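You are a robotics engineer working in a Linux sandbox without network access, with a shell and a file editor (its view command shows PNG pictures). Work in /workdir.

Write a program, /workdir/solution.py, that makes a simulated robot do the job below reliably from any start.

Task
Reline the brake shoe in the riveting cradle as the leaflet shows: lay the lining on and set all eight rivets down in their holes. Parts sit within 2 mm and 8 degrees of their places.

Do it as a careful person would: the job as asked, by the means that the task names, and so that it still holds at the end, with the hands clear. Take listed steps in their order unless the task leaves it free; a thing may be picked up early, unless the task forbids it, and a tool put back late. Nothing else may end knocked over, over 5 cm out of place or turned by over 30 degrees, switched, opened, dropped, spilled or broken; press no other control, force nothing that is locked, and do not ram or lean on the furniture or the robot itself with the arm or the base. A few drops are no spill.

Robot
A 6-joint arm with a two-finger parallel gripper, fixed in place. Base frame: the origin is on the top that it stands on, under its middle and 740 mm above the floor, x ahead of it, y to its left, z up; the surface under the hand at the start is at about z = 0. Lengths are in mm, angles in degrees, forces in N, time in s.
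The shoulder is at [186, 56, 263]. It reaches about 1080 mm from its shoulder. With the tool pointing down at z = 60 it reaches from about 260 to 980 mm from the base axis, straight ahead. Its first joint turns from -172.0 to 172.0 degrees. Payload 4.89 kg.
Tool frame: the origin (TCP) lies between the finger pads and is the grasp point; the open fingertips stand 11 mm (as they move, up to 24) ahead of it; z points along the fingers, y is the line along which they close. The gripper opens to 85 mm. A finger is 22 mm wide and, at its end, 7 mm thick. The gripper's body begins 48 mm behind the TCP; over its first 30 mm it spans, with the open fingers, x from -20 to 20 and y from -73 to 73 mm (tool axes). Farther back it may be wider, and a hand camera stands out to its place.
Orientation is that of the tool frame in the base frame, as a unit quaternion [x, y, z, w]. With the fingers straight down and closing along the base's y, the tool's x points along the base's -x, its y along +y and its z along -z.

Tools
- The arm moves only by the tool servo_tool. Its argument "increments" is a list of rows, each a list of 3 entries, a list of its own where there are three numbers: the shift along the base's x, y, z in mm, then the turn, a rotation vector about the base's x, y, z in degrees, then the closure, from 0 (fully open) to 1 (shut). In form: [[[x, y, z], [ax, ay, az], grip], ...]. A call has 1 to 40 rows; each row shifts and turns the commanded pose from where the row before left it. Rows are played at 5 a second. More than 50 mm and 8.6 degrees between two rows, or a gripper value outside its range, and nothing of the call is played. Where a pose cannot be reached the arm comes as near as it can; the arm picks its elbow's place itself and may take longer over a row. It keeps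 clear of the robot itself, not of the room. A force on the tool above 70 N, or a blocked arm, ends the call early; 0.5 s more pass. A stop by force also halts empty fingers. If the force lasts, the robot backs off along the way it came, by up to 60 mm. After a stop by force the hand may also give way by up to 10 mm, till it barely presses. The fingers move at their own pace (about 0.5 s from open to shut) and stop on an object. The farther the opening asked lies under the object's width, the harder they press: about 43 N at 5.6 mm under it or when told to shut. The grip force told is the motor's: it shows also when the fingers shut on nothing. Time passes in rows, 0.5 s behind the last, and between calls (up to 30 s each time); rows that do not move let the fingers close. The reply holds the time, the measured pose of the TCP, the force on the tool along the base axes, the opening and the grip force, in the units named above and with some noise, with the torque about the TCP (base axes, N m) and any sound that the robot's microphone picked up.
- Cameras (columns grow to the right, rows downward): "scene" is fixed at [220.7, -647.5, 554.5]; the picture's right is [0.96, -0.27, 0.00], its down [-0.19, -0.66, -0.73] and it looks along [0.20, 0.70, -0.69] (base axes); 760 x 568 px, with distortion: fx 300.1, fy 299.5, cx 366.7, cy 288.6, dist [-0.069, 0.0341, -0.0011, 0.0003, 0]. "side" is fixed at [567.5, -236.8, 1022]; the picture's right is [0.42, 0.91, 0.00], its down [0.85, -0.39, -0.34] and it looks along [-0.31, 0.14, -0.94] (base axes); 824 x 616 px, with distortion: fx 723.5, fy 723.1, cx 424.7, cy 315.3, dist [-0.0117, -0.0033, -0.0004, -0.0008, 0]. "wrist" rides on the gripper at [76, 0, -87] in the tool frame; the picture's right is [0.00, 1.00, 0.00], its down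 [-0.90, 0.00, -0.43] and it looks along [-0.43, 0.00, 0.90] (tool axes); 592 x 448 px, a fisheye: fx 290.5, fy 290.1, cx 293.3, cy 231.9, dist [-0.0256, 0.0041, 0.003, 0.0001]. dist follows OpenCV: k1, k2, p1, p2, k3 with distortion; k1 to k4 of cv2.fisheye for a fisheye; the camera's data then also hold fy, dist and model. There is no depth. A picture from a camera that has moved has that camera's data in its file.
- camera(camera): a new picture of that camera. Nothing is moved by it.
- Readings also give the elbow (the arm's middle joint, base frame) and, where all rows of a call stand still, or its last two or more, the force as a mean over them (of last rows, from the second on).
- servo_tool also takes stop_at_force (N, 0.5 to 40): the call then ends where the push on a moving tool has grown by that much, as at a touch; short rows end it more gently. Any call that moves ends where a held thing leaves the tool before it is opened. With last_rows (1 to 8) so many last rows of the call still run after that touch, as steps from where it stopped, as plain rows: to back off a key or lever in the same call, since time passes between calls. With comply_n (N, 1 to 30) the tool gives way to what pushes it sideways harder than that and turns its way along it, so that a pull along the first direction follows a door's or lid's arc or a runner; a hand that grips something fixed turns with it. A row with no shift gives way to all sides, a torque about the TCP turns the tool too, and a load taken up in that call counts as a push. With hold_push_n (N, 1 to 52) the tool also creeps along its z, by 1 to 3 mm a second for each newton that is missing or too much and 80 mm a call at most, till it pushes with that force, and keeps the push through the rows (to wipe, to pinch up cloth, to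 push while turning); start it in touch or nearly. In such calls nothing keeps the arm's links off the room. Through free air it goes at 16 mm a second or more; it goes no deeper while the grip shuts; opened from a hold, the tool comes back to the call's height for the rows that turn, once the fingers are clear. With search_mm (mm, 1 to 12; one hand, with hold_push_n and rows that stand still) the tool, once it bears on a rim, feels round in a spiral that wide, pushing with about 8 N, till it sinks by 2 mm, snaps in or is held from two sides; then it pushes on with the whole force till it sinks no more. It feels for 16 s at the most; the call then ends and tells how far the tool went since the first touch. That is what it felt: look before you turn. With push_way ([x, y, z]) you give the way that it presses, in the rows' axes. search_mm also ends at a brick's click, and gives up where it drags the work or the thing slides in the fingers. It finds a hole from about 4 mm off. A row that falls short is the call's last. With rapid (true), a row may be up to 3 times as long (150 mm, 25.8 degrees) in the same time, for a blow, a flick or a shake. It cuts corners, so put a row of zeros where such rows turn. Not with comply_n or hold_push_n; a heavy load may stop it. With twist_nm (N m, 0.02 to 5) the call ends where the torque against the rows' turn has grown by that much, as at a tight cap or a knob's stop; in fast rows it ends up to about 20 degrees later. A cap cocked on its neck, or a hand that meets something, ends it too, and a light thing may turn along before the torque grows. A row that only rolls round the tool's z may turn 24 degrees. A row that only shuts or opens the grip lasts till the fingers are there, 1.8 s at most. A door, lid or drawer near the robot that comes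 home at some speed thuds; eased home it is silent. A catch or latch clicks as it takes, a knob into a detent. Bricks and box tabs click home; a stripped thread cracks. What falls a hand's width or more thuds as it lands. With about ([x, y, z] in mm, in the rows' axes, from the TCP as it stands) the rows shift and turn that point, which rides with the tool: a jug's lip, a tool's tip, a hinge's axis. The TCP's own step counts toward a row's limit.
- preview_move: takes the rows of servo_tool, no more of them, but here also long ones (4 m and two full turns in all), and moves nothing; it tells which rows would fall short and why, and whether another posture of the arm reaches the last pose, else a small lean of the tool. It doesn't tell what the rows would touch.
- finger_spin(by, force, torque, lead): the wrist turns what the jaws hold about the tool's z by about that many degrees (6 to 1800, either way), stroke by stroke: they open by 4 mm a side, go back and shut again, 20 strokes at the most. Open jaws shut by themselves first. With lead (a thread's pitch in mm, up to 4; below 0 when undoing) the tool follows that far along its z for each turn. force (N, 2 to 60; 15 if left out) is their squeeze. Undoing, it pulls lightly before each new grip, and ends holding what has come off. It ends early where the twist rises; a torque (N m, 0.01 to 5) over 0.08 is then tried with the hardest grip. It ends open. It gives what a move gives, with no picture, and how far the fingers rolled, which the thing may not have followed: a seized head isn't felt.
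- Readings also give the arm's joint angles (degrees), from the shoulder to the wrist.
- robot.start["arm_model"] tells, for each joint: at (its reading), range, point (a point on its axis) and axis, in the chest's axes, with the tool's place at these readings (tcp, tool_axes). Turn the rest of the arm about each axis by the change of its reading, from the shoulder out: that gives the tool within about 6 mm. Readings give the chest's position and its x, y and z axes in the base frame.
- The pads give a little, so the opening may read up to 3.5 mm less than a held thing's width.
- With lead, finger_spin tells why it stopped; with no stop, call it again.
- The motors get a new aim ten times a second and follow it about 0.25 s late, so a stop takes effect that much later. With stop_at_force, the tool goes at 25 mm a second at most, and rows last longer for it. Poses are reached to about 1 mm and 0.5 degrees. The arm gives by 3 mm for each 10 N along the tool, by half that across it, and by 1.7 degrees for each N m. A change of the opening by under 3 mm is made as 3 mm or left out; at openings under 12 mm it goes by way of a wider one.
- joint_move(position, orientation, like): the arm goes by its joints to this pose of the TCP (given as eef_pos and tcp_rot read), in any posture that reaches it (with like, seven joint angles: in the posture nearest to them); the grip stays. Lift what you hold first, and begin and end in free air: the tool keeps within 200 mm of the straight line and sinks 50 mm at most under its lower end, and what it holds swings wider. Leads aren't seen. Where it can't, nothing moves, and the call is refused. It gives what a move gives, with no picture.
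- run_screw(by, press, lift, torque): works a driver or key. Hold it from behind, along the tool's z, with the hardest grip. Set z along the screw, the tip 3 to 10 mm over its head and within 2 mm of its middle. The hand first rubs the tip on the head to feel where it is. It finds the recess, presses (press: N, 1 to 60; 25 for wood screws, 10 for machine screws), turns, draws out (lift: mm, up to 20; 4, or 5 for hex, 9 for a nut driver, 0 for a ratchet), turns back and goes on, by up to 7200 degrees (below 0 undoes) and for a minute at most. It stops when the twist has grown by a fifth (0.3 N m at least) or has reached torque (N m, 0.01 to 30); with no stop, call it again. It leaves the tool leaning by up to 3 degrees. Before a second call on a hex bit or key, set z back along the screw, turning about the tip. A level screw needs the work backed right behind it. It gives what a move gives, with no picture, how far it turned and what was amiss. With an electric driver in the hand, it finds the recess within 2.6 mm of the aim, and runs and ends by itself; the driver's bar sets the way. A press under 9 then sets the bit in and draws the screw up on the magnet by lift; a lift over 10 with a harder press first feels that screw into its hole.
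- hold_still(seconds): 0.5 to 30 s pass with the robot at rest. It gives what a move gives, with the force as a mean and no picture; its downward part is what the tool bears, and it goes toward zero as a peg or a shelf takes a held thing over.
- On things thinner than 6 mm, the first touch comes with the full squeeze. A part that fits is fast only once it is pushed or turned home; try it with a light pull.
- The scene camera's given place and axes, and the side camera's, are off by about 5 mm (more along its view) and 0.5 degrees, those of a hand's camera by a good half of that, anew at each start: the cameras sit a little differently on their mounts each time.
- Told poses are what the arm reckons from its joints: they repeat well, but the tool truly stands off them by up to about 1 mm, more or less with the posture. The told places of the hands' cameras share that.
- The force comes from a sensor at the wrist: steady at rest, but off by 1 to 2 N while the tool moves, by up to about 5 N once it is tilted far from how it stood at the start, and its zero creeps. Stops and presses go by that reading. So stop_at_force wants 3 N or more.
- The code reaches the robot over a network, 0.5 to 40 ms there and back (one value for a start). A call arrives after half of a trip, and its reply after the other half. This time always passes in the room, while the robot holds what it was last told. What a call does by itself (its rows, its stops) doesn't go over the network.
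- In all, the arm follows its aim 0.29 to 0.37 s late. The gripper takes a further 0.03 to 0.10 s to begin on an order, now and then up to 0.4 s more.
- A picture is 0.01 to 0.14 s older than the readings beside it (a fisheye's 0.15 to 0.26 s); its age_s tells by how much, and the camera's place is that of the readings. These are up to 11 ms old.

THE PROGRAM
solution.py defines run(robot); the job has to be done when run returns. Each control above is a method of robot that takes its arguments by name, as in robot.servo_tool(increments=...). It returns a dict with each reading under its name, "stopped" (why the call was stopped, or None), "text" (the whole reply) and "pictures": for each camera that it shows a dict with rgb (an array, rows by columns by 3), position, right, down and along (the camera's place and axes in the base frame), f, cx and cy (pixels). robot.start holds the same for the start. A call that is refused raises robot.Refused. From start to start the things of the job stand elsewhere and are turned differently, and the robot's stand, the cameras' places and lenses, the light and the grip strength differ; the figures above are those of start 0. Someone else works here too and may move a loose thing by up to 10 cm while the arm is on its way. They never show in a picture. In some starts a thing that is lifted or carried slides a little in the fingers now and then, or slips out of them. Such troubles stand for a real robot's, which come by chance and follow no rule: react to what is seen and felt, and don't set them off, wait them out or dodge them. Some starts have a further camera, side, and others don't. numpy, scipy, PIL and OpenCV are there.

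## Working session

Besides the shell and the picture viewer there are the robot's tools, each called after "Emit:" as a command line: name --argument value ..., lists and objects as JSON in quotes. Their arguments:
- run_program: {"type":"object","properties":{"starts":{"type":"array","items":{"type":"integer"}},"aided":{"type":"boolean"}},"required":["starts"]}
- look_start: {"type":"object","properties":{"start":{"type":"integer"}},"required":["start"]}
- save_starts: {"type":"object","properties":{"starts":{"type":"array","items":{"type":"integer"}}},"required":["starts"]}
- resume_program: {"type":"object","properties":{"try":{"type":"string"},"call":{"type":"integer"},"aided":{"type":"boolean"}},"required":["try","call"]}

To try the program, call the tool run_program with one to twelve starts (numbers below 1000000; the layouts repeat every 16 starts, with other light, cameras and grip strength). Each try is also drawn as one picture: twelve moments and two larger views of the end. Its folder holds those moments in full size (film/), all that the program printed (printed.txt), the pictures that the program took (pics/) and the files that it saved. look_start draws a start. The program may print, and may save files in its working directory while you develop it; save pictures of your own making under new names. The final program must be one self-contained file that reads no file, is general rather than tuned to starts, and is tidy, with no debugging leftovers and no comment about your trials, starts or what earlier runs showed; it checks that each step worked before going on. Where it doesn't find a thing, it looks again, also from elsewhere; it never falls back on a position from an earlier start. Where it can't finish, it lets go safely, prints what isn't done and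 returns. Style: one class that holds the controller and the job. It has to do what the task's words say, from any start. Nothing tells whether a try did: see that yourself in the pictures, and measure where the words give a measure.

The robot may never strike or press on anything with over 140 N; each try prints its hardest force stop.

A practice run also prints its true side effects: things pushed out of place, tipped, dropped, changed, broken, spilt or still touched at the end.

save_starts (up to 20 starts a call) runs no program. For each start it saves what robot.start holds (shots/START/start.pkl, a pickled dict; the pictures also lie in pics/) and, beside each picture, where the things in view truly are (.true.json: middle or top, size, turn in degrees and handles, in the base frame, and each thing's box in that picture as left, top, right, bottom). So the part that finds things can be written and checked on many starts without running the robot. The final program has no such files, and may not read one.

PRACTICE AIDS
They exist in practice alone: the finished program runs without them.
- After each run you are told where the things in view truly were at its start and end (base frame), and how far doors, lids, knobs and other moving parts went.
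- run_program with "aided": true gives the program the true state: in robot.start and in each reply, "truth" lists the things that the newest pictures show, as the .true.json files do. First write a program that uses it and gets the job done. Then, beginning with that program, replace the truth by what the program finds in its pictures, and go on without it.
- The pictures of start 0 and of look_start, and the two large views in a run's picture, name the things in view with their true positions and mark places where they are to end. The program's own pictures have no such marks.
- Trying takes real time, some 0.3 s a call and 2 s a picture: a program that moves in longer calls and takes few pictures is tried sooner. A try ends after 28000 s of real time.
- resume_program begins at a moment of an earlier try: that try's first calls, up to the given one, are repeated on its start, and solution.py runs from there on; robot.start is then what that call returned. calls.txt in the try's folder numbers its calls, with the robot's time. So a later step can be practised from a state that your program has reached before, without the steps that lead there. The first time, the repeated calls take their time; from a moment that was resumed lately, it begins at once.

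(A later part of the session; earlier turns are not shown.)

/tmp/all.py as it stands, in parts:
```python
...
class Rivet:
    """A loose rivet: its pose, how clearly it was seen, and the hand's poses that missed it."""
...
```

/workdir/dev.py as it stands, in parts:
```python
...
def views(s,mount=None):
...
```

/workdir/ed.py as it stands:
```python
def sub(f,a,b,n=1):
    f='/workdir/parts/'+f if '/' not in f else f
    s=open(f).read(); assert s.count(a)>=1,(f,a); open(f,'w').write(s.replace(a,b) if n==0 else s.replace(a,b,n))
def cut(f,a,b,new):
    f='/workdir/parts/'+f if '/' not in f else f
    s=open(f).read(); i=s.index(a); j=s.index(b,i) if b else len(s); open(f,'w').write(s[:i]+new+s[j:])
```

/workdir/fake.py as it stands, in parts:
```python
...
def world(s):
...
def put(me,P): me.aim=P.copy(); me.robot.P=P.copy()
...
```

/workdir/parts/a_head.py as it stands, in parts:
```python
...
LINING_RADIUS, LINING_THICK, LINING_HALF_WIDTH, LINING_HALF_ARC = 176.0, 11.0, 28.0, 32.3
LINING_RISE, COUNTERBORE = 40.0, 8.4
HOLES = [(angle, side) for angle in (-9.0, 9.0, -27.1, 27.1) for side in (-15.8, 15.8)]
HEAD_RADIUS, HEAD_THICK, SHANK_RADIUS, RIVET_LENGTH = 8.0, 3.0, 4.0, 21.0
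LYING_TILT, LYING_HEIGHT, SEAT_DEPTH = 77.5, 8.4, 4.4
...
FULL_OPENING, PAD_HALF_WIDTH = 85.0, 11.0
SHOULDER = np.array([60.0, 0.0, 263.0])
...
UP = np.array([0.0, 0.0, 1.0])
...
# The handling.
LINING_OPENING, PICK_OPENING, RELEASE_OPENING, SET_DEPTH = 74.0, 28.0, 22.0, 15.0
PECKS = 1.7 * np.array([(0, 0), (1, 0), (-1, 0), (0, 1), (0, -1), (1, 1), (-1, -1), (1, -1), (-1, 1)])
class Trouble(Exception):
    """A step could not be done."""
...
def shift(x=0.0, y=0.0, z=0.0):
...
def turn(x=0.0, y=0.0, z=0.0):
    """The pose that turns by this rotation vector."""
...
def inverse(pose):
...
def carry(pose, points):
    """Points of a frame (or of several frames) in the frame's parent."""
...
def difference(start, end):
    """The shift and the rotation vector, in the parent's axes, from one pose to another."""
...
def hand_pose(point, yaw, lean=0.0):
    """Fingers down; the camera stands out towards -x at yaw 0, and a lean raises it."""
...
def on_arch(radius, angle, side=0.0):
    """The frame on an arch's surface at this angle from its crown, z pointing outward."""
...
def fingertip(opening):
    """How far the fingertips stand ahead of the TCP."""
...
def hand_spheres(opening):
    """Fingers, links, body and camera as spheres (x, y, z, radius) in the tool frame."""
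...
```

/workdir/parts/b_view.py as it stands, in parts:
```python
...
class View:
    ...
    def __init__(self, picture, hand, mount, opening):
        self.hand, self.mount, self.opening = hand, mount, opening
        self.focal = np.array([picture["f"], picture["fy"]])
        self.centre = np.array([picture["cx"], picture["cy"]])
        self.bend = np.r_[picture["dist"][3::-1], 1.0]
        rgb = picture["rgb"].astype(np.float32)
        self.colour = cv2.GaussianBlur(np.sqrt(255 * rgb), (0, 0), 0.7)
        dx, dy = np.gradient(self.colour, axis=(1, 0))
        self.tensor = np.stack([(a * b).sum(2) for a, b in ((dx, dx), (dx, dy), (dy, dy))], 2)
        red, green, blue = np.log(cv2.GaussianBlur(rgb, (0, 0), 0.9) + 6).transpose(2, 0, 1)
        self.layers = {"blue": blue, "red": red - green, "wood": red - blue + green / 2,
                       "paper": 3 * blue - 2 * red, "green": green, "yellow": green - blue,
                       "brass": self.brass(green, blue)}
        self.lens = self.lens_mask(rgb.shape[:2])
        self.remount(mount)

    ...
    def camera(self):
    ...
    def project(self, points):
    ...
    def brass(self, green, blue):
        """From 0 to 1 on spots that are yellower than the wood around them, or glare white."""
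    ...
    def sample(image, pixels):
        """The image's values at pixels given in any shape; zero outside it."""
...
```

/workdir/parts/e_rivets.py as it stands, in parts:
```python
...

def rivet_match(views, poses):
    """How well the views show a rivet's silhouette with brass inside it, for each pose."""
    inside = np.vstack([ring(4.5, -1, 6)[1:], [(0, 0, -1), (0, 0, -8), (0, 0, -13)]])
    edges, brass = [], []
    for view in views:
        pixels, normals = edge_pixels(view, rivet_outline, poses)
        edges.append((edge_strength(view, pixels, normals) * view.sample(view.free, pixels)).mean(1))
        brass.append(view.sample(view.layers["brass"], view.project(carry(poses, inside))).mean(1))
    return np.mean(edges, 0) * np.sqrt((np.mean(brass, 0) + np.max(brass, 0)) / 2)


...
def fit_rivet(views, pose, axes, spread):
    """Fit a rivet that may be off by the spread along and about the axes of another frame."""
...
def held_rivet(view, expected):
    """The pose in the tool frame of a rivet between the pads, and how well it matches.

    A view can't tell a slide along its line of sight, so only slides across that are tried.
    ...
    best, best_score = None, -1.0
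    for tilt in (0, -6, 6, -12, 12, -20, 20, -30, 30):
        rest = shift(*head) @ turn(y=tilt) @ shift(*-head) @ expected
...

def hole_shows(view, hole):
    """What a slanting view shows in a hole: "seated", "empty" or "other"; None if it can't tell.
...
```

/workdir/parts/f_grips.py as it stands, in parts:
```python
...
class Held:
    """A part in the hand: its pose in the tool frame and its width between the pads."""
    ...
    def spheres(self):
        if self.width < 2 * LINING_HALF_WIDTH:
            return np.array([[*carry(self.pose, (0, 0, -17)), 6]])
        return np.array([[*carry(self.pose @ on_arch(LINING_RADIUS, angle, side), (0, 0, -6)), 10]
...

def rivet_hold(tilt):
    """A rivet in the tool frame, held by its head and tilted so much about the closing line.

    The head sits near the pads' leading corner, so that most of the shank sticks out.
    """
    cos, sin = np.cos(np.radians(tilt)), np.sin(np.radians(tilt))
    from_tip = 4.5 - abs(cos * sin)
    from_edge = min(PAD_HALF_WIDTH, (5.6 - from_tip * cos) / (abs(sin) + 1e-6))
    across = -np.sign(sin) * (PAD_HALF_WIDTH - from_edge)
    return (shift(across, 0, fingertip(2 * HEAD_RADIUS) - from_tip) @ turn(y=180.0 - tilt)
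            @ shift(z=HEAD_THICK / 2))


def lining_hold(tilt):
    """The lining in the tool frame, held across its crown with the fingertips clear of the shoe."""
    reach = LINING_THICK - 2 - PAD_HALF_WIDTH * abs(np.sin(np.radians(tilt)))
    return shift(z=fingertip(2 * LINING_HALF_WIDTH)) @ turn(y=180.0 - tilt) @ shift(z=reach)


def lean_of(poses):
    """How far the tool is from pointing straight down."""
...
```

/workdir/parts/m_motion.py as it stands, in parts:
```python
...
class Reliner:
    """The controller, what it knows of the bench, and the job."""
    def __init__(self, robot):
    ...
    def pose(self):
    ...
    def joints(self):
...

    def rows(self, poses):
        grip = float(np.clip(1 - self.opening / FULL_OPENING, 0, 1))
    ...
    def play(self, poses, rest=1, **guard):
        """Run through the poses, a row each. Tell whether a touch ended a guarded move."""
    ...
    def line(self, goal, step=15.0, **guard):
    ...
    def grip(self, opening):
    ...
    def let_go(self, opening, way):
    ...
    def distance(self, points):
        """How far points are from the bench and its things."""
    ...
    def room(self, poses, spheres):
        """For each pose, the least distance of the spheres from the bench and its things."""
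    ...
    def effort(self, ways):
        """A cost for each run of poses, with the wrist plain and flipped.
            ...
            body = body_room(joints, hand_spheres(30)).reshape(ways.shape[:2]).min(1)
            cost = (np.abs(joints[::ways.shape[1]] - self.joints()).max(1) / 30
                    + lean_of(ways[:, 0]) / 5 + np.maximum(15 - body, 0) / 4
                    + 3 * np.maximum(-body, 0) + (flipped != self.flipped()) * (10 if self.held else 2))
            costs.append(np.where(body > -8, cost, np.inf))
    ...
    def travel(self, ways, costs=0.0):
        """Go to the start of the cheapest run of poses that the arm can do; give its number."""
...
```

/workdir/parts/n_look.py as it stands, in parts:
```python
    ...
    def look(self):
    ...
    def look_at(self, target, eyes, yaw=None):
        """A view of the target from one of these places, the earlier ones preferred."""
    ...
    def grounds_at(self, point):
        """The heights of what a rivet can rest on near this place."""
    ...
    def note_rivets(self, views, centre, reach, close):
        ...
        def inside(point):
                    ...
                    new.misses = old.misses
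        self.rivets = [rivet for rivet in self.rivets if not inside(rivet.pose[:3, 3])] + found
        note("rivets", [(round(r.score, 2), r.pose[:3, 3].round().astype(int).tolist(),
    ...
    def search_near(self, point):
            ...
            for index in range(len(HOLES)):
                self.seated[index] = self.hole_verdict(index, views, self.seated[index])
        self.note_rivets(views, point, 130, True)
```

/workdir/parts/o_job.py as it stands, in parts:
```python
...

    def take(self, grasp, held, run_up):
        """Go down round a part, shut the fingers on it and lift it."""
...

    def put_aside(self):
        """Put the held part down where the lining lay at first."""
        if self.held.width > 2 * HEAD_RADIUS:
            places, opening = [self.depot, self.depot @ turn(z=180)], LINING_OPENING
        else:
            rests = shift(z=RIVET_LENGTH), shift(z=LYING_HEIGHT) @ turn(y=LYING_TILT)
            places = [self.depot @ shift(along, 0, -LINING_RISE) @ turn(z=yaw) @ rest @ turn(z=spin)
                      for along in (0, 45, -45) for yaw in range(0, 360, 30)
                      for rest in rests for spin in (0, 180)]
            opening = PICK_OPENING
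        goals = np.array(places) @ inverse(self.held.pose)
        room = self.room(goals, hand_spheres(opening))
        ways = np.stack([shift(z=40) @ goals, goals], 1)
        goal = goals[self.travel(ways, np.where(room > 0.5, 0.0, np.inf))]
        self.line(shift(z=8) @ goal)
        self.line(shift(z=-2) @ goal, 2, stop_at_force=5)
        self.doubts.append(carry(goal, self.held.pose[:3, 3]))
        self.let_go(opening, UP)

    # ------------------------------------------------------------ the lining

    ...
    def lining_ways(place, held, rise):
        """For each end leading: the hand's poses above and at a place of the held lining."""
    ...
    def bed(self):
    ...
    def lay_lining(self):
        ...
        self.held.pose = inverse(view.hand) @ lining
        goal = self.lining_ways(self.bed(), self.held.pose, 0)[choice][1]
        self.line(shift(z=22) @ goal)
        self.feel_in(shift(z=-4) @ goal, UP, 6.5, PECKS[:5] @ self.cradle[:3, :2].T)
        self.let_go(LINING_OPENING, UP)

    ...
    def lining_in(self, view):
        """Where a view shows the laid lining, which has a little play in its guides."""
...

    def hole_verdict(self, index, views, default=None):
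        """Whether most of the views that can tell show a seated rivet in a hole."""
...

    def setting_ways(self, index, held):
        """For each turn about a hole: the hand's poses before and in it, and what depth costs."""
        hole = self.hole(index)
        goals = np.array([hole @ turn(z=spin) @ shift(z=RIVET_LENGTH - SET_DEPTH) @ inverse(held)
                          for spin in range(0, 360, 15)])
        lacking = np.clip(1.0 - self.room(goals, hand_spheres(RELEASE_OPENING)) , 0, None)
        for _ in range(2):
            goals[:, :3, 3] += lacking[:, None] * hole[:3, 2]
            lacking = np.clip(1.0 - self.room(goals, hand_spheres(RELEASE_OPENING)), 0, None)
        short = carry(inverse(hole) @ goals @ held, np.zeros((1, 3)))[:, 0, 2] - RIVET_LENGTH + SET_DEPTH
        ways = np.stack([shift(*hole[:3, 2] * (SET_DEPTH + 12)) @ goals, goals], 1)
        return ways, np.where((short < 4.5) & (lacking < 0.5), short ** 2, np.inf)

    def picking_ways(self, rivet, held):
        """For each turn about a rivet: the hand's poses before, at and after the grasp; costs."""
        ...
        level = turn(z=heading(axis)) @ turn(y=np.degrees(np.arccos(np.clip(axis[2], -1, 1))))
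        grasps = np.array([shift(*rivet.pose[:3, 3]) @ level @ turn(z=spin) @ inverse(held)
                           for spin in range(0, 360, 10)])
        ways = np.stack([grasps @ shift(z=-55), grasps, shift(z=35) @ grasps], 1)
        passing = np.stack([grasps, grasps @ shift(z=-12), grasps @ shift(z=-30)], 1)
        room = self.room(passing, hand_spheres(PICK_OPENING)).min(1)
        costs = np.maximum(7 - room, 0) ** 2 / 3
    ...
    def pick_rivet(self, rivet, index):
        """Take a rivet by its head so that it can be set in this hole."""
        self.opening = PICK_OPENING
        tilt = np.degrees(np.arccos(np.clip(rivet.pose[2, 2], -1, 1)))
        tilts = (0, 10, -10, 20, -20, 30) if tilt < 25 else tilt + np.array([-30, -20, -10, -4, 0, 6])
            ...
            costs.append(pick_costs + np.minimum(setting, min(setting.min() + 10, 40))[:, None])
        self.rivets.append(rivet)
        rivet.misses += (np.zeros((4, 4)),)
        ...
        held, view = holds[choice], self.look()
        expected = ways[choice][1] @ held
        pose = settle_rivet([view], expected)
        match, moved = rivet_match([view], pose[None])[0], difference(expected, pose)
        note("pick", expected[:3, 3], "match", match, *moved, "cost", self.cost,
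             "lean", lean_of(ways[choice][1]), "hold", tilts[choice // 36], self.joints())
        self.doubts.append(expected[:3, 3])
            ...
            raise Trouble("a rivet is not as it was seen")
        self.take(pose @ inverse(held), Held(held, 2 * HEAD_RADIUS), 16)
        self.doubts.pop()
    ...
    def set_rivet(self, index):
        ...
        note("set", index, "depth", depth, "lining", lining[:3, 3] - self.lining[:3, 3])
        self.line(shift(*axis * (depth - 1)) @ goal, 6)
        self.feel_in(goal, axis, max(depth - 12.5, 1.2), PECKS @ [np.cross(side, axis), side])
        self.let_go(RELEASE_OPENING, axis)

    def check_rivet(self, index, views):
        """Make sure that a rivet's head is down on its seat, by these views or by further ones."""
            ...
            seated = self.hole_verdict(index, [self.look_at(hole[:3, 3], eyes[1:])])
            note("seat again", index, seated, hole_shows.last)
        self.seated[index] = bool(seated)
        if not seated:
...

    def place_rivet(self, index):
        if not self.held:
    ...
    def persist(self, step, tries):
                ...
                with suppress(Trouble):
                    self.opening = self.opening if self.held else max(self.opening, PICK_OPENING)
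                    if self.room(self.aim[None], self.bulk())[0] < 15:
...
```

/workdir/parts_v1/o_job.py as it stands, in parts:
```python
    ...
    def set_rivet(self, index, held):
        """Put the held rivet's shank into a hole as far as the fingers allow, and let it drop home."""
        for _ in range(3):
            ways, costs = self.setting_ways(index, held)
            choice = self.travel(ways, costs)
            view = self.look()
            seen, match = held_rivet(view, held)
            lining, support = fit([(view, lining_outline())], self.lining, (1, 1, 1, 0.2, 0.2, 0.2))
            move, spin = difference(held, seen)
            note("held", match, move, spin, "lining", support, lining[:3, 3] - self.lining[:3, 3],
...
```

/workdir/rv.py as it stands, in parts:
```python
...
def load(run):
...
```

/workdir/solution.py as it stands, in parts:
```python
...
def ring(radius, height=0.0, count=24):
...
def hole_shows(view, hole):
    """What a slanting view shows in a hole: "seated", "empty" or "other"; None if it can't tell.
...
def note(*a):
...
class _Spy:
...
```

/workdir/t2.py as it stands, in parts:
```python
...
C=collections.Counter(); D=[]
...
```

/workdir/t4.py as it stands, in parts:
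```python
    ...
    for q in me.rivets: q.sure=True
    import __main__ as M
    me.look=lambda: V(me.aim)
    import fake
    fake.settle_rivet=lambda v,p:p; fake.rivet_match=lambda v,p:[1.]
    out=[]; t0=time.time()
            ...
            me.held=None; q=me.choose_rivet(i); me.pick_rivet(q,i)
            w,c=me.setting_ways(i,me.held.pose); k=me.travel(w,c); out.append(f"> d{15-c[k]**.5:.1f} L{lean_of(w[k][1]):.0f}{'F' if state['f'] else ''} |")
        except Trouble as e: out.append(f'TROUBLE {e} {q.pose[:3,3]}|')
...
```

View /workdir/v/a.png

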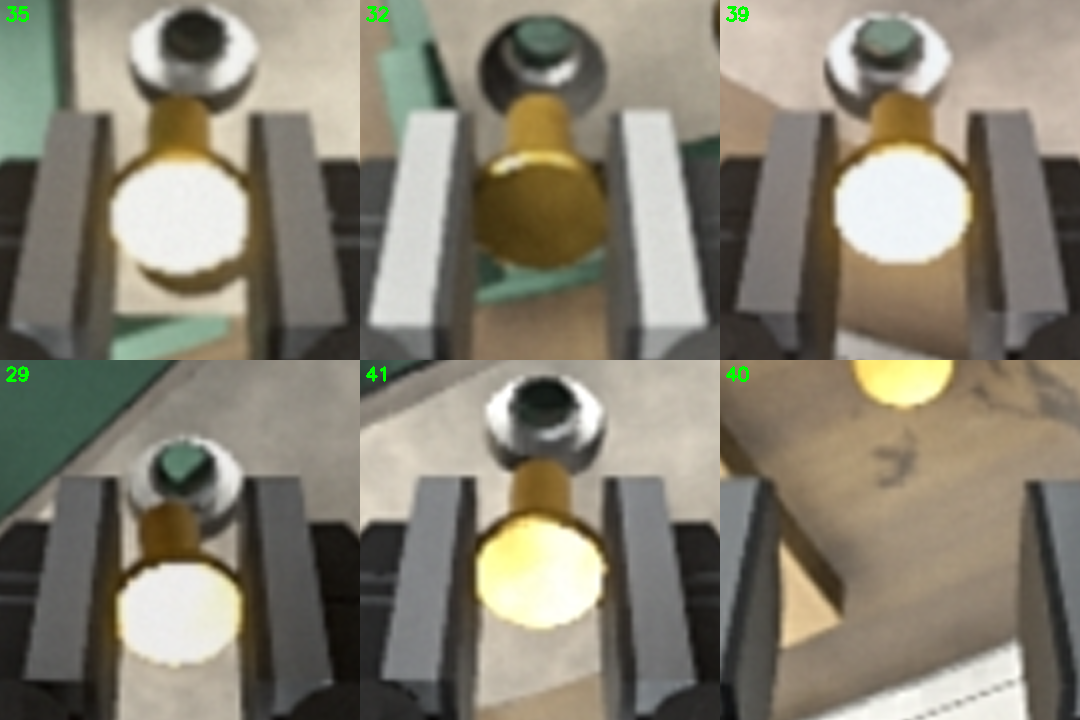

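```bash
cd /workdir && cp -r parts parts_v2 && python3 - <<'E'
from ed import *
# pictures
sub('b_view.py','''                       "brass": self.brass(green, blue)}
''','''                       "brass": self.brass(green, blue)}
        self.layers["shine"] = np.maximum(self.layers["brass"], (green > 5.35) | (green - blue > 0.7))
''')
sub('e_rivets.py','''def rivet_match(views, poses):
    """How well the views show a rivet's silhouette with brass inside it, for each pose."""''','''def rivet_match(views, poses, layer="brass"):
    """How well the views show a rivet's silhouette with brass inside it, for each pose.

    The layer "shine" also takes anything white for brass; it serves where a rivet is expected.
    """''')
sub('e_rivets.py','view.sample(view.layers["brass"], view.project(carry(poses, inside)))','view.sample(view.layers[layer], view.project(carry(poses, inside)))')
cut('e_rivets.py','    for tilt in (0, -6, 6, -12','def hole_shows','''    for tilt, roll in product((0, -6, 6, -12, 12, -20, 20, -30, 30), (0, -5, 5, -10, 10)):
        rest = shift(*head) @ turn(roll, tilt) @ shift(*-head) @ expected
        poses = view.hand @ np.array([shift(*slide * across) @ rest for slide in slides])
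        scores = rivet_match([view], poses, "shine") - np.abs(slides) / 100 - np.hypot(tilt, roll) / 300
        if scores.max() > best_score:
            best, best_score = poses[scores.argmax()], scores.max()
    axes = view.hand @ turn(y=-np.degrees(np.arcsin(across[2])))
    best = fit_rivet([view], best, axes, (1, 0.3, 0, 2, 3, 2))
    return inverse(view.hand) @ best, rivet_match([view], best[None], "shine")[0]


''')
# grips
cut('f_grips.py','def rivet_hold','def lining_hold','''def rivet_hold(tilt):
    """A rivet in the tool frame, held by its head and tilted so much about the closing line.

    The head sits near the pads' leading edge or corner, so that most of the shank sticks out.
    """
    slope = max(abs(np.tan(np.radians(tilt))), 1e-3)
    from_tip, from_edge = min(3.3 + slope / 2, 6), min(3.3 + 0.5 / slope, PAD_HALF_WIDTH)
    across = -np.sign(tilt) * (PAD_HALF_WIDTH - from_edge)
    return (shift(across, 0, fingertip(2 * HEAD_RADIUS) - from_tip) @ turn(y=180.0 - tilt)
            @ shift(z=HEAD_THICK / 2))


def shank_hold(tilt):
    """A rivet in the tool frame, held by its shank with the head clear of the pads."""
    across, back = (-PAD_HALF_WIDTH - 5, 5) if tilt < 120 else (-PAD_HALF_WIDTH + 2, -9)
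    return shift(across, 0, fingertip(2 * SHANK_RADIUS) - back) @ turn(y=180.0 - tilt)


''')
sub('a_head.py','SET_DEPTH = 74.0, 28.0, 22.0, 15.0','SET_DEPTH = 74.0, 28.0, 22.0, 16.0')
cut('o_job.py','    def take(','    def put_aside','''    def take(self, grasp, held, run_up, way=UP):
        """Go down round a part, shut the fingers on it and lift it this way."""
        self.line(grasp @ shift(z=-run_up))
        if self.line(self.lag() @ grasp, 4, stop_at_force=8):
            raise Trouble("the fingers met something on the way to a part")
        opening = self.opening
        if abs(self.grip(0.0) - held.width) > 3:
            self.grip(opening)
            raise Trouble("the part is not between the fingers")
        self.held = held
        self.line(shift(*way * 35) @ self.aim, 8)

    def feel_in(self, goals, axis, run_up, lift, slack):
        """Push the held part down an axis to the first goal; where it catches, try the next."""
        self.line(shift(*axis * run_up) @ goals[0], 6)
        lag = self.lag()
        note("lag", *difference(self.pose(), self.aim))
        for count, goal in enumerate(goals):
            if count:
                height = (self.aim[:3, 3] - goal[:3, 3]) @ axis + lift
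                self.play([shift(*axis * lift) @ self.aim, shift(*axis * height) @ lag @ goal])
            self.line(lag @ goal, 2.5, stop_at_force=10)
            left = (self.pose()[:3, 3] - goal[:3, 3]) @ axis
            note("push", count, "left", left, self.reading["force"], bool(self.reading["stopped"]))
            if left < slack + 0.2 * count:
                return
        self.line(shift(*axis * run_up) @ self.aim, 8)
        raise Trouble("a part does not go into its place")

''')
sub('m_motion.py','''    def rows(self''','''    def lag(self):
        """What has to be added to an aim nearby for the hand to get there."""
        return self.aim @ inverse(self.pose())

    def rows(self''')
cut('o_job.py','''        goal = self.lining_ways(self.bed(), self.held.pose, 0)''','''        self.let_go(LINING_OPENING, UP)''','''        beds = [self.bed() @ shift(0, side, -1.5) @ turn(z=yaw)
                for side, yaw in ((0, 0), (1, 0), (-1, 0), (0, 0.7), (0, -0.7))]
        self.feel_in([self.lining_ways(bed, self.held.pose, 0)[choice][1] for bed in beds],
                     UP, 20, 10, 3.5)
''')
cut('o_job.py','    def setting_ways','    def picking_ways','''    def setting_ways(self, index, held):
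        """For each turn about a hole: the hand's poses before and in it, and what depth costs."""
        hole = self.hole(index)
        depths = np.arange(SET_DEPTH + 2, 12.4, -0.25)
        goals = np.array([[hole @ turn(z=spin) @ shift(z=RIVET_LENGTH - depth) @ inverse(held)
                           for depth in depths] for spin in range(0, 360, 15)])
        free = self.room(goals, hand_spheres(RELEASE_OPENING)) > 0.3
        deepest = free.argmax(1)
        goals = goals[np.arange(len(goals)), deepest]
        ways = np.stack([shift(*hole[:3, 2] * (SET_DEPTH + 12)) @ goals, goals], 1)
        short = np.maximum(SET_DEPTH - depths[deepest], 0)
        return ways, np.where(free.any(1), 2 * short + 2 * short ** 2, np.inf)

''')
cut('o_job.py','''        self.line(shift(*axis * (depth - 1)) @ goal, 6)''','''        self.let_go(RELEASE_OPENING, axis)''','''        goals = [shift(*offset) @ goal for offset in PECKS @ [np.cross(side, axis), side]]
        self.feel_in(goals, axis, depth - 2, 3, 1.8)
''')
sub('o_job.py','match, moved = rivet_match([view], pose[None])[0]','match, moved = rivet_match([view], pose[None], "shine")[0]')
sub('o_job.py','''Held(held, 2 * HEAD_RADIUS), 16)''','''Held(held, 2 * HEAD_RADIUS), 16,
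                  pose[:3, 2] if pose[2, 2] > 0.5 else UP)''')
sub('o_job.py','''    def check_rivet(''','''    def press_rivet(self, index):
        """Press a rivet that sticks in its hole down with the shut fingertips."""
        hole, self.opening = self.hole(index), 0.0
        goals = np.array([hole @ shift(z=fingertip(0) + 0.5) @ turn(z=spin) @ turn(y=180)
                          for spin in range(0, 360, 15)])
        ways = np.stack([goals @ shift(z=-25), goals], 1)
        free = self.room(goals, hand_spheres(0)) > 0
        above, goal = ways[self.travel(ways, np.where(free, 0.0, np.inf))]
        self.line(goal @ shift(z=-14))
        self.line(goal, 2.5, stop_at_force=15)
        note("press", index, "left", (self.pose()[:3, 3] - goal[:3, 3]) @ hole[:3, 2])
        self.opening = RELEASE_OPENING
        self.line(above @ shift(z=-8), 8)

    def check_rivet(''')
sub('n_look.py','''        self.rivets = [rivet for rivet in self.rivets if not inside(rivet.pose[:3, 3])] + found''','''        self.rivets = found + [old for old in self.rivets if not inside(old.pose[:3, 3]) and all(
            np.linalg.norm(old.pose[:3, 3] - new.pose[:3, 3]) > 12 for new in found)]''')
E
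cat > exp/e3.py <<'E'

_run0=run
def run(robot):
    if robot.start['time_s']<1: return _run0(robot)
    me=Reliner.__new__(Reliner); st=dict(robot.start); 
    spy=_Spy(robot); spy.start=dict(st,pictures=robot.camera(camera='wrist')['pictures']); 
    spy.start.update(robot.hold_still(seconds=0.5)); spy.start['pictures']=robot.camera(camera='wrist')['pictures']
    me.__init__(spy); _ME.append(me)
    V,me.mount,me.cradle,me.lining,me.leaflet,me.boards=_pickle.load(open('/workdir/runs/016_start16/views.pkl','rb'))
    index=6; H=me.hole(index)
    def tell(tag):
        me.look(); T=_VIEWS[-1][4]
        t=min([t for t in T if t['name'].endswith('rivet')],key=lambda t:np.linalg.norm(np.array(t['centre'])-H[:3,3]))
        note(tag,carry(inverse(H),t['centre']),t['tilt'],[q['centre'] for q in T if q['name'].endswith('lining')]); return carry(inverse(H),t['centre'])
    try:
        tell('before')
        me.press_rivet(index); c=tell('straight')
        if c[2]>-12:
            me.opening=0.0
            goal=me.aim@shift(z=33); me.line(goal@shift(z=-14)); me.line(goal,2.5,stop_at_force=4)
            P=me.aim@shift(z=1.0); up=-H[:3,0]*np.sign(HOLES[index][0])
            me.line(P); me.line(shift(*up*5)@P,1.5); note('drag',me.reading['force'])
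            me.line(shift(*up*5)@goal,2.5,stop_at_force=15); note('left',(me.pose()[:3,3]-goal[:3,3])@H[:3,2])
            me.opening=22; me.line(goal@shift(z=-33)); tell('dragged')
    except Exception: note(_tb.format_exc())
    _pickle.dump((_VIEWS,me.mount,me.cradle,me.lining,me.leaflet,me.boards),open('views.pkl','wb'))
E
./build.sh && python3 t4.py 16 19 20 | cut -c1-400; cat exp/e3.py >> solution.py
```

```text
1672 solution.pyTraceback (most recent call last):
  File "/workdir/t4.py", line 30, in <module>
    me.held=None; q=me.choose_rivet(i); me.pick_rivet(q,i)
                                        ~~~~~~~~~~~~~^^^^^
  File "/tmp/all.py", line 1479, in pick_rivet
    match, moved = rivet_match([view], pose[None], "shine")[0], difference(expected, pose)
                   ~~~~~~~~~~~^^^^^^^^^^^^^^^^^^^^^^^^^^^^^
TypeError: <lambda>() takes 2 positional arguments but 3 were given
```

```bash
cd /workdir && sed -i 's/fake.rivet_match=lambda v,p:\[1.\]/fake.rivet_match=lambda v,p,l=0:[1.]/; s/d{15-c\[k\]\*\*.5:.1f}/d{-carry(inverse(me.hole(i))@w[k][1]@me.held.pose,(0,0,-21))[2]:.1f}/; s/me.reading\[.opening.\]=max(me.opening,16)/me.reading["opening"]=max(me.opening,16); me.reading["eef_pos"]=me.aim[:3,3]; me.reading["tcp_rot"]=Rotation.from_matrix(me.aim[:3,:3]).as_quat()/' t4.py && python3 t4.py 16 19 20 | cut -c1-400
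```

```text
16 (225,-30) c22 h10F > d14.7 L15F | (396,-188) c3 h0F > d16.0 L9F | (281,-229) c6 h0F > d16.0 L9F | (348,-305) c3 h0F > d16.0 L9F | (348,-351) c8 h0F > d16.0 L27F | (167,-301) c9 h0F > d16.0 L27F | (252,-377) c16 h10F > d14.8 L19F | (427,-420) c13 h10F > d14.8 L17F | rows 351 flips 1 cpu 10
19 (392,155) c12 h10 > d14.7 L13 | (224,-53) c18 h-10F > d14.7 L3F | (409,-174) c4 h0F > d16.0 L9F | (332,-218) c3 h0F > d16.0 L9F | TROUBLE the arm finds no free way [ 256.  -117.     8.4]| (332,-264) c8 h0F > d16.0 L27F | (168,-317) c12 h0F > d16.0 L27F | (252,-345) c8 h0F > d16.0 L27F | rows 294 flips 1 cpu 9
20 (342,-212) c12 h10 > d14.7 L7 | (190,-222) c13 h10 > d14.7 L3 | (340,-258) c12 h-10 > d14.8 L10 | (399,-258) c4 h0 > d16.0 L9 | (413,-360) c36 h78 > d14.5 L52 | (183,-297) c9 h0 > d16.0 L27 | (263,-330) c12 h0 > d16.0 L27 | (292,-378) c7 h0 > d16.0 L27 | rows 375 flips 0 cpu 10
```

Emit:
resume_program --try "runs/016_start16" --call 259 --aided true

```text
start 16: the program ran to its end; ended at 352 s after 19 calls; force stops 0; side effects: none; picture: runs/017_start16/film.png
truly, at the start (base frame, mm): new brake lining middle [286.0, 213.0, 32.0], turned -98.0 degrees; brass rivet middle [225.0, -30.0, 10.0], turned -107.0 degrees; brass rivet middle [396.0, -188.0, 10.0], turned 53.0 degrees; brass rivet middle [281.0, -229.0, 22.0], turned -98.0 degrees; brass rivet middle [348.0, -305.0, 22.0], turned -90.0 degrees; brass rivet middle [167.0, -301.0, 10.0], turned -59.0 degrees; brass rivet middle [348.0, -351.0, 22.0], turned -90.0 degrees; brass rivet middle [252.0, -377.0, 22.0], turned -80.0 degrees; brass rivet middle [427.0, -420.0, 22.0], turned 135.0 degrees; relining leaflet middle [571.0, -56.0, 133.0], turned -92.0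 degrees; riveting cradle middle [310.0, -75.0, 49.0], turned -90.0 degrees; rivet board middle [343.0, -328.0, 10.0], turned -90.0 degrees
truly, at the end (base frame, mm): new brake lining middle [309.0, -75.0, 89.0], turned 90.0 degrees; brass rivet middle [325.0, -50.0, 92.0], turned -106.0 degrees; brass rivet middle [294.0, -101.0, 92.0], turned 59.0 degrees; brass rivet middle [325.0, -101.0, 92.0], turned -77.0 degrees; brass rivet middle [294.0, -50.0, 92.0], turned -57.0 degrees; brass rivet middle [325.0, -1.0, 76.0], turned 6.0 degrees; brass rivet middle [294.0, -1.0, 76.0], turned -53.0 degrees; brass rivet middle [313.0, -275.0, 18.0], turned -71.0 degrees; brass rivet middle [294.0, -149.0, 76.0], turned 170.0 degrees; riveting cradle middle [310.0, -75.0, 49.0], turned -90.0 degrees; rivet board middle [343.0, -327.0, 10.0], turned -90.0 degrees; relining leaflet middle [571.0, -56.0, 133.0], turned -92.0 degrees; lining board middle [306.0, 210.0, 6.0], turned -98.0 degrees
```

```bash
cd /workdir; cut -c1-200 runs/017_start16/notes.txt
```

```text
327s c1 #0 before [2.1 0.5 -2.5] 48 ((309.00 -74.00 89.00))
327s c1 #0 flip
342s c7 #0 stopped: stopped in row 6: the force on the tool changed by as much as was aske | open 0.00 at (293.90 -170.90 119.30)
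342s c7 #0 press 6 left 8.30
343s c9 #1 straight [1.2 0.5 -3.0] 43 ((309.00 -74.00 89.00))
349s c13 #1 drag (-0.80 -2.50 -2.40)
350s c14 #1 left -0.48
352s c16 #2 dragged [0.8 0.6 -15.5] 27 ((309.00 -75.00 89.00))
```

```bash
cd /workdir && python3 - <<'E'
from ed import *
sub('f_grips.py','min(3.3 + slope / 2, 6)','min(3.3 + slope / 2, 4.3)')
sub('o_job.py','2 * short + 2 * short ** 2','5 * short + short ** 2')
sub('m_motion.py','.max(1) / 30','.max(1) / 60')
sub('m_motion.py','(10 if self.held else 2)','(10 if self.held else 1)')
cut('o_job.py','''        self.line(goal, 2.5, stop_at_force=15)''','''        self.opening = RELEASE_OPENING
        self.line(above''','''        for _ in range(3):
            self.line(goal, 2.5, stop_at_force=10)
            note("press", index, "left", (self.pose()[:3, 3] - goal[:3, 3]) @ hole[:3, 2])
            if (self.pose()[:3, 3] - goal[:3, 3]) @ hole[:3, 2] < 2:
                break
            self.play([self.aim @ shift(*point) for point in (*ring(3.5, 1.2, 12), (0, 0, 1.2))])
''')
sub('o_job.py','''"""Press a rivet that sticks in its hole down with the shut fingertips."""''','''"""Press a rivet that sticks in its hole down with the shut fingertips; stir it if cocked."""''')
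sub('o_job.py','''            note("seat again", index, seated, hole_shows.last)
''','''            note("seat again", index, seated, hole_shows.last)
''')
E
./build.sh && python3 t4.py 16 19 20 | cut -c1-400; cat exp/e3.py >> solution.py
```

```text
1676 solution.py
16 (225,-30) c18 h10F > d15.0 L19F | (396,-188) c3 h0F > d16.0 L9F | (281,-229) c3 h0F > d16.0 L9F | (348,-305) c2 h0F > d16.0 L9F | (348,-351) c7 h0F > d16.0 L27F | (167,-301) c7 h0F > d16.0 L27F | (252,-377) c11 h0 > d16.0 L27 | (427,-420) c7 h0 > d16.0 L27 | rows 399 flips 2 cpu 11
19 (392,155) c6 h0F > d16.0 L9F | (224,-53) c12 h-10F > d14.8 L1F | (409,-174) c3 h0F > d16.0 L9F | (332,-218) c2 h0F > d16.0 L9F | TROUBLE the arm finds no free way [ 256.  -117.     8.4]| (332,-264) c7 h0F > d16.0 L27F | (168,-317) c9 h0F > d16.0 L27F | (252,-345) c7 h0F > d16.0 L27F | rows 292 flips 1 cpu 10
20 (342,-212) c7 h0F > d16.0 L9F | (190,-222) c5 h0F > d16.0 L9F | (340,-258) c3 h0F > d16.0 L9F | (399,-258) c2 h0F > d16.0 L9F | (413,-360) c26 h78F R > d14.8 L52 | (183,-297) c7 h0 > d16.0 L27 | (263,-330) c8 h0 > d16.0 L27 | (292,-378) c6 h0 > d16.0 L27 | rows 434 flips 2 cpu 11
```

Emit:
resume_program --try "runs/016_start16" --call 259 --aided true

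```text
start 16: the program ran to its end; ended at 349 s after 14 calls; force stops 0; side effects: none; picture: runs/018_start16/film.png
truly, at the start (base frame, mm): new brake lining middle [286.0, 213.0, 32.0], turned -98.0 degrees; brass rivet middle [225.0, -30.0, 10.0], turned -107.0 degrees; brass rivet middle [396.0, -188.0, 10.0], turned 53.0 degrees; brass rivet middle [281.0, -229.0, 22.0], turned -98.0 degrees; brass rivet middle [348.0, -305.0, 22.0], turned -90.0 degrees; brass rivet middle [167.0, -301.0, 10.0], turned -59.0 degrees; brass rivet middle [348.0, -351.0, 22.0], turned -90.0 degrees; brass rivet middle [252.0, -377.0, 22.0], turned -80.0 degrees; brass rivet middle [427.0, -420.0, 22.0], turned 135.0 degrees; relining leaflet middle [571.0, -56.0, 133.0], turned -92.0 degrees; riveting cradle middle [310.0, -75.0, 49.0], turned -90.0 degrees; rivet board middle [343.0, -328.0, 10.0], turned -90.0 degrees
truly, at the end (base frame, mm): new brake lining middle [309.0, -75.0, 89.0], turned 90.0 degrees; brass rivet middle [326.0, -49.0, 92.0], turned -106.0 degrees; brass rivet middle [294.0, -100.0, 92.0], turned 59.0 degrees; brass rivet middle [326.0, -100.0, 92.0], turned -77.0 degrees; brass rivet middle [294.0, -49.0, 92.0], turned -57.0 degrees; brass rivet middle [313.0, -275.0, 18.0], turned -71.0 degrees; brass rivet middle [294.0, -149.0, 76.0], turned 169.0 degrees; riveting cradle middle [310.0, -75.0, 49.0], turned -90.0 degrees; rivet board middle [343.0, -327.0, 10.0], turned -90.0 degrees; relining leaflet middle [571.0, -56.0, 133.0], turned -92.0 degrees; lining board middle [306.0, 210.0, 6.0], turned -98.0 degrees
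```

```bash
cd /workdir; cut -c1-200 runs/018_start16/notes.txt
```

```text
327s c1 #0 before [2.1 0.5 -2.5] 48 ((309.00 -74.00 89.00))
327s c1 #0 flip
342s c7 #0 stopped: stopped in row 6: the force on the tool changed by as much as was aske | open 0.00 at (294.50 -170.90 119.70)
342s c7 #0 press 6 left 8.66
347s c9 #0 press 6 left -0.26
349s c11 #1 straight [0.8 0.6 -15.5] 27 ((309.00 -75.00 89.00))
```

```bash
cd /workdir && python3 - <<'E'
from ed import *
cut('f_grips.py','def shank_hold','def lining_hold','''def shank_hold(tilt):
    """A rivet in the tool frame, held by its shank with the head clear of the pads."""
    return shift(6, 0, fingertip(2 * SHANK_RADIUS) - 3.5) @ turn(y=180.0 - tilt) @ shift(z=15)


def rivet_holds(tilt):
    """The ways to take a rivet that leans so much; those by the shank only serve to move it."""
    if tilt < 25:
        return [Held(rivet_hold(angle), 2 * HEAD_RADIUS) for angle in (0, 10, -10, 20, -20, 30)]
    holds = [Held(rivet_hold(tilt + lean), 2 * HEAD_RADIUS) for lean in (-30, -20, -10, -4, 0, 6)]
    if tilt > 60:
        holds += [Held(shank_hold(tilt + lean), 2 * SHANK_RADIUS)
                  for lean in ((-35, -25) if tilt > 125 else (-12, 0, 12))]
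    return holds + [Held(turn(z=180) @ held.pose, held.width) for held in holds]


''')
sub('f_grips.py','''            return np.array([[*carry(self.pose, (0, 0, -17)), 6]])''','''            return np.c_[carry(self.pose, [(0, 0, -17), (0, 0, -2)]), (6, 8)]''')
cut('o_job.py','    def put_aside','    # ------------------------------------------------------------ the lining','''    def put_aside(self):
        """Put the held part down where the lining lay at first, a rivet as upright as may be."""
        places, costs = [self.depot, self.depot @ turn(z=180)], 0.0
        if self.held.width <= 2 * HEAD_RADIUS:
            rests = ((RIVET_LENGTH, 0, 0), (LYING_HEIGHT + 1, LYING_TILT, 25), (8.5, 120, 40))
            places, costs = zip(*[
                (self.depot @ shift(along, 0, height - LINING_RISE) @ turn(z=yaw) @ turn(y=tilt)
                 @ turn(z=spin), cost) for along in (0, 45, -45) for height, tilt, cost in rests
                for yaw in range(0, 360, 30) for spin in (0, 180)])
        goals, opening = np.array(places) @ inverse(self.held.pose), self.held.width + 12
        free = (self.room(goals, hand_spheres(opening)) > 0.3) & (lean_of(goals) < 65)
        ways = np.stack([shift(z=40) @ goals, goals], 1)
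        goal = goals[self.travel(ways, np.where(free, costs, np.inf))]
        note("aside", goal[:3, 3], lean_of(goal), (goal @ self.held.pose)[2, 2])
        self.line(shift(z=8) @ goal)
        self.line(shift(z=-1) @ goal, 2, stop_at_force=5)
        self.doubts.append(carry(goal, self.held.pose[:3, 3]))
        self.let_go(opening, -goal[:3, 2])

''')
sub('o_job.py','''grasps = np.array([shift(*rivet.pose[:3, 3]) @ level @ turn(z=spin) @ inverse(held)
                           for spin in range(0, 360, 10)])
''','''grasps = np.array([shift(*rivet.pose[:3, 3]) @ level @ turn(z=spin) @ inverse(held.pose)
                           for spin in range(0, 360, 10)])
''')
sub('o_job.py','room = self.room(passing, hand_spheres(PICK_OPENING)).min(1)','room = self.room(passing, hand_spheres(held.width + PICK_MARGIN)).min(1)')
sub('a_head.py','LINING_OPENING, PICK_OPENING, RELEASE_OPENING, SET_DEPTH = 74.0, 28.0, 22.0, 16.0','LINING_OPENING, RELEASE_OPENING, PICK_MARGIN, SET_DEPTH = 74.0, 22.0, 9.0, 16.0')
cut('o_job.py','''        self.opening = PICK_OPENING
        tilt =''','''        self.rivets.append(rivet)''','''        self.opening = 2 * HEAD_RADIUS + PICK_MARGIN
        holds, ways, costs = [], [], []
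        self.rivets.remove(rivet)
        for held in rivet_holds(np.degrees(np.arccos(np.clip(rivet.pose[2, 2], -1, 1)))):
            picks, pick_costs = self.picking_ways(rivet, held)
            setting = np.array([55.0, 55.0])
            if held.width > 2 * SHANK_RADIUS and np.isfinite(pick_costs).any():
                sets, set_costs = self.setting_ways(index, held.pose)
                setting = (self.effort(sets) + set_costs).min(1)
                setting = np.minimum(setting, min(setting.min() + 10, 40 + held.pose[2, 2] * 10))
            holds += [held] * len(picks)
            ways += list(picks)
            costs.append(pick_costs + setting[:, None])
''')
sub('o_job.py','expected = ways[choice][1] @ held\n        pose','expected = ways[choice][1] @ held.pose\n        pose')
sub('o_job.py','"hold", tilts[choice // 36], self.joints())','"hold", lean_of(held.pose), self.joints(), held.width)')
sub('o_job.py','''        self.take(pose @ inverse(held), Held(held, 2 * HEAD_RADIUS), 16,
                  pose[:3, 2] if pose[2, 2] > 0.5 else UP)''','''        self.opening = held.width + PICK_MARGIN
        self.take(pose @ inverse(held.pose), held, 16, pose[:3, 2] if pose[2, 2] > 0.5 else UP)''')
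sub('o_job.py','max(self.opening, PICK_OPENING)','max(self.opening, RELEASE_OPENING)')
sub('o_job.py','''        self.line(goal @ shift(z=-14))
''','')
cut('o_job.py','    def hole_verdict','    def setting_ways','''    def hole_state(self, index, views):
        """What most of the views that can tell show in a hole; None if none can."""
        place = on_arch(LINING_RADIUS, *HOLES[index])
        shown = [hole_shows(view, self.lining_in(view) @ place) for view in views]
        return max(("seated", "other", "empty"), key=shown.count) if any(shown) else None

''')
cut('o_job.py','    def check_rivet','    def place_rivet','''    def inspect_hole(self, index):
        """What a close, slanting look shows in a hole."""
        hole, eye = self.hole(index), carry(self.aim, self.mount[:3, 3])
        eyes = [carry(hole @ turn(z=spin) @ turn(y=28), (0, 0, 185)) for spin in range(0, 360, 45)]
        eyes.sort(key=lambda place: np.linalg.norm(place - eye))
        self.opening = 50.0
        state = self.hole_state(index, [self.look_at(hole[:3, 3], eyes[1:])])
        note("seat again", index, state, hole_shows.last)
        return state

    def check_rivet(self, index, views):
        """Make sure that a rivet's head is down on its seat; press it down if it sticks."""
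        state = self.hole_state(index, views)
        note("seat", index, state, getattr(hole_shows, "last", 0))
        self.seated[index] = False
        self.doubts.append(self.hole(index)[:3, 3])
        if state != "seated":
            state = self.inspect_hole(index) or self.inspect_hole(index)
        if state == "other":
            self.press_rivet(index)
            state = self.hole_state(index, [self.look()])
            state = state if state == "seated" else self.inspect_hole(index)
        if state != "seated":
            raise Trouble("a rivet is not down in its hole")
        self.seated[index] = True
        self.doubts.pop()

''')
sub('n_look.py','''                self.seated[index] = self.hole_verdict(index, views, self.seated[index])''','''                state = self.hole_state(index, views)
                self.seated[index] = state == "seated" if state else self.seated[index]''')
E
cat > t8.py <<'E'
"""can a dropped rivet be taken? random resting places"""
from fake import *
import sys,time,fake,collections
class V:
    def __init__(s,h): s.hand=h
def rig(s):
    me=world(s); put(me,hand_pose((400,0,300),0)); state=dict(f=False)
    me.flipped=lambda: state['f']; me.depot=me.loose_lining
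    def play(poses,rest=1,**k):
        me.aim=poses[-1]; me.reading['opening']=me.opening or want[0]; me.reading["eef_pos"]=me.aim[:3,3]; me.reading["tcp_rot"]=Rotation.from_matrix(me.aim[:3,:3]).as_quat(); return False
    me.play=play; fl=me.flip; tk=me.take
    def take(g,h,*a): want[0]=h.width; tk(g,h,*a)
    me.take=take
    def flip():
        ok=fl(); state['f']^=ok; return ok
    me.flip=flip; me.look=lambda: V(me.aim)
    fake.settle_rivet=lambda v,p:p; fake.rivet_match=lambda v,p,l=0:[1.]
    return me
want=[16]
if __name__=='__main__':
  rng=np.random.default_rng(int(sys.argv[1])); C=collections.Counter()
  for n in range(int(sys.argv[2])):
    me=rig(rng.choice([16,17,18,19,20,21,22,23,24,25,43])); q=me.rivets.pop(rng.integers(len(me.rivets)))
    while 1:
        p=q.pose[:3,3]+rng.uniform()*(me.cradle[:3,3]-q.pose[:3,3])+rng.normal(0,25,3); g=me.grounds_at(p)
        down=rng.uniform()<.3
        P=shift(*p[:2],rng.choice(g))@turn(z=rng.uniform(0,360))@(turn(x=180) if down else shift(z=LYING_HEIGHT)@turn(y=LYING_TILT))
        pts=carry(P,np.vstack([ring(7.5,-1.5,8),ring(3.7,-20,8),ring(3.7,-11,8)])); d=me.distance(pts)
        if d.min()>-0.5 and d[:9].min()<2 and (down or d[9:18].min()<2) and np.hypot(*(P[:2,3]-SHOULDER[:2]))>130: break
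    r=Rivet(P,.9,True); me.rivets.append(r); out=[]
    fake.note=lambda *a: out.append(f"c{a[7]:.0f} L{a[9]:.0f} h{a[11]:.0f} w{a[13]:.0f}") if a[0]=='pick' else out.append(f"aside L{a[2]:.0f} up{a[3]:.1f}") if a[0]=='aside' else None
    try:
        me.pick_rivet(r,6); w,c=me.setting_ways(6,me.held.pose)
        try: me.travel(w,c); res='set'
        except Trouble: me.put_aside(); res='aside'
    except Trouble as e: res='FAIL '+('aside' if me.held else 'pick')
    C[down,res]+=1
    if res!='set' and (len(sys.argv)>3 or 'FAIL' in res): print('down' if down else 'lie',P[:3,3].round(),'cr',carry(inverse(me.cradle),P[:3,3])[:2].round(),'bd',carry(inverse(me.boards[0][0]),P[:3,3])[:2].round(),out,res)
  print(C)
E
./build.sh; (python3 t8.py 1 40 v > /tmp/o1 &  python3 t8.py 2 40 > /tmp/o2; wait); cat /tmp/o1 /tmp/o2
```

```text
1697 solution.py
down [ 308. -226.    0.] cr [151.  -2.] bd [-109.   -7.] ['c62 L25 h155 w8', 'aside L35 up-0.5'] aside
lie [ 273. -288.   20.] cr [213. -37.] bd [-40. -70.] ['c65 L0 h78 w8', 'aside L0 up0.2'] aside
lie [ 314. -126.    8.] cr [151.   4.] bd [-115.  -13.] [] FAIL pick
down [482. -25.  12.] cr [284.  13.] bd [  9. -20.] ['c61 L25 h155 w8', 'aside L35 up-0.5'] aside
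down [ 341. -370.   12.] cr [295.  31.] bd [35. 26.] ['c61 L25 h155 w8', 'aside L35 up-0.5'] aside
lie [ 231. -298.    8.] cr [223. -79.] bd [ -30. -112.] [] FAIL pick
down [ 157. -213.    0.] cr [ 138. -153.] bd [-115. -186.] ['c64 L25 h155 w8', 'aside L35 up-0.5'] aside
lie [388.   8.  20.] cr [194. -30.] bd [-83. -57.] [] FAIL pick
lie [ 258. -221.   20.] cr [196. -52.] bd [-88. -58.] ['c66 L0 h78 w8', 'aside L0 up0.2'] aside
lie [191. -51.   8.] cr [ -24. -119.] bd [-307.  -74.] [] FAIL pick
lie [304. 199.  23.] cr [-1. 46.] bd [-272.   33.] [] FAIL pick
down [ 272. -187.   12.] cr [212. -38.] bd [-48. -43.] ['c61 L25 h155 w8', 'aside L35 up-0.5'] aside
lie [ 308. -290.   20.] cr [315.  -2.] bd [ 56. -25.] [] FAIL pick
down [ 383. -199.   12.] cr [224.  73.] bd [-38.  45.] ['c61 L25 h155 w8', 'aside L35 up-0.5'] aside
down [ 357. -223.    0.] cr [148.  47.] bd [-112.   63.] ['c61 L25 h155 w8', 'aside L35 up-0.5'] aside
down [ 239. -174.   12.] cr [199. -71.] bd [-61. -76.] ['c60 L25 h155 w8', 'aside L35 up-0.5'] aside
down [ 232. -348.    0.] cr [273. -78.] bd [  20. -111.] ['c61 L25 h155 w8', 'aside L35 up-0.5'] aside
down [ 359. -172.   15.] cr [97. 49.] bd [-156.   16.] [] FAIL pick
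down [ 292. -166.    0.] cr [141. -18.] bd [-136.  -16.] ['c63 L35 h145 w8', 'aside L25 up-0.5'] aside
lie [ 282. -242.   20.] cr [167. -28.] bd [-86. -61.] [] FAIL pick
down [ 338. -255.   12.] cr [180.  28.] bd [-94.  20.] ['c61 L25 h155 w8', 'aside L35 up-0.5'] aside
lie [418. -17.  20.] cr [232. -26.] bd [-45. -55.] ['c67 L0 h78 w8', 'aside L0 up0.2'] aside
down [185. -83.   0.] cr [   8. -125.] bd [-252. -130.] ['c63 L25 h155 w8', 'aside L35 up-0.5'] aside
lie [ 272. -248.   20.] cr [173. -38.] bd [-87. -43.] ['c67 L0 h78 w8', 'aside L0 up0.2'] aside
lie [ 299. -178.   20.] cr [203. -11.] bd [-57. -16.] [] FAIL pick
down [381.  59.   0.] cr [153.   2.] bd [-122.  -23.] ['c61 L25 h155 w8', 'aside L35 up-0.5'] aside
lie [274. -48.  23.] cr [ 23. -36.] bd [-256.  -15.] [] FAIL pick
down [ 246. -361.   12.] cr [286. -64.] bd [  6. -79.] ['c61 L25 h155 w8', 'aside L35 up-0.5'] aside
lie [ 247. -300.   20.] cr [225. -63.] bd [-35. -68.] ['c66 L0 h78 w8', 'aside L0 up0.2'] aside
down [268. -15.  15.] cr [ 40. -42.] bd [-220.  -47.] [] FAIL pick
lie [400.  69.   8.] cr [159.  21.] bd [-114.   -3.] [] FAIL pick
lie [ 318. -192.   23.] cr [117.   8.] bd [-143.    3.] [] FAIL pick
down [246. -17.   0.] cr [-58. -64.] bd [-311.  -97.] [] FAIL pick
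Counter({(True, 'aside'): 14, (False, 'FAIL pick'): 11, (False, 'set'): 7, (False, 'aside'): 5, (True, 'FAIL pick'): 3})
lie [ 275. -364.   20.] cr [289. -35.] bd [ 36. -68.] [] FAIL pick
lie [ 297. -304.   20.] cr [229. -13.] bd [-31. -18.] [] FAIL pick
lie [ 293. -227.   20.] cr [152. -17.] bd [-101.  -50.] [] FAIL pick
down [267. -86.  15.] cr [ 11. -43.] bd [-268.  -39.] [] FAIL pick
down [ 242. -144.    0.] cr [ 69. -68.] bd [-191.  -73.] [] FAIL pick
down [ 267. -102.   15.] cr [ 27. -43.] bd [-226.  -76.] [] FAIL pick
lie [ 266. -124.   23.] cr [ 49. -44.] bd [-204.  -77.] [] FAIL pick
lie [ 349. -218.    8.] cr [143.  39.] bd [-117.   34.] [] FAIL pick
lie [ 292. -383.   20.] cr [308. -18.] bd [ 48. -23.] [] FAIL pick
down [269. -81.  15.] cr [  6. -41.] bd [-254.  -46.] [] FAIL pick
lie [ 391. -125.    8.] cr [50. 81.] bd [-203.   48.] [] FAIL pick
down [ 352. -105.   15.] cr [30. 42.] bd [-230.   37.] [] FAIL pick
lie [ 378. -169.    8.] cr [144.  68.] bd [-120.   69.] [] FAIL pick
lie [ 374. -211.    8.] cr [136.  64.] bd [-124.   59.] [] FAIL pick
lie [ 345. -284.   20.] cr [309.  35.] bd [43. 18.] [] FAIL pick
lie [ 344. -391.   20.] cr [316.  34.] bd [56. 29.] [] FAIL pick
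lie [ 372. -314.   20.] cr [239.  62.] bd [-14.  29.] [] FAIL pick
Counter({(True, 'aside'): 12, (False, 'FAIL pick'): 12, (False, 'set'): 7, (True, 'FAIL pick'): 5, (False, 'aside'): 4})
```

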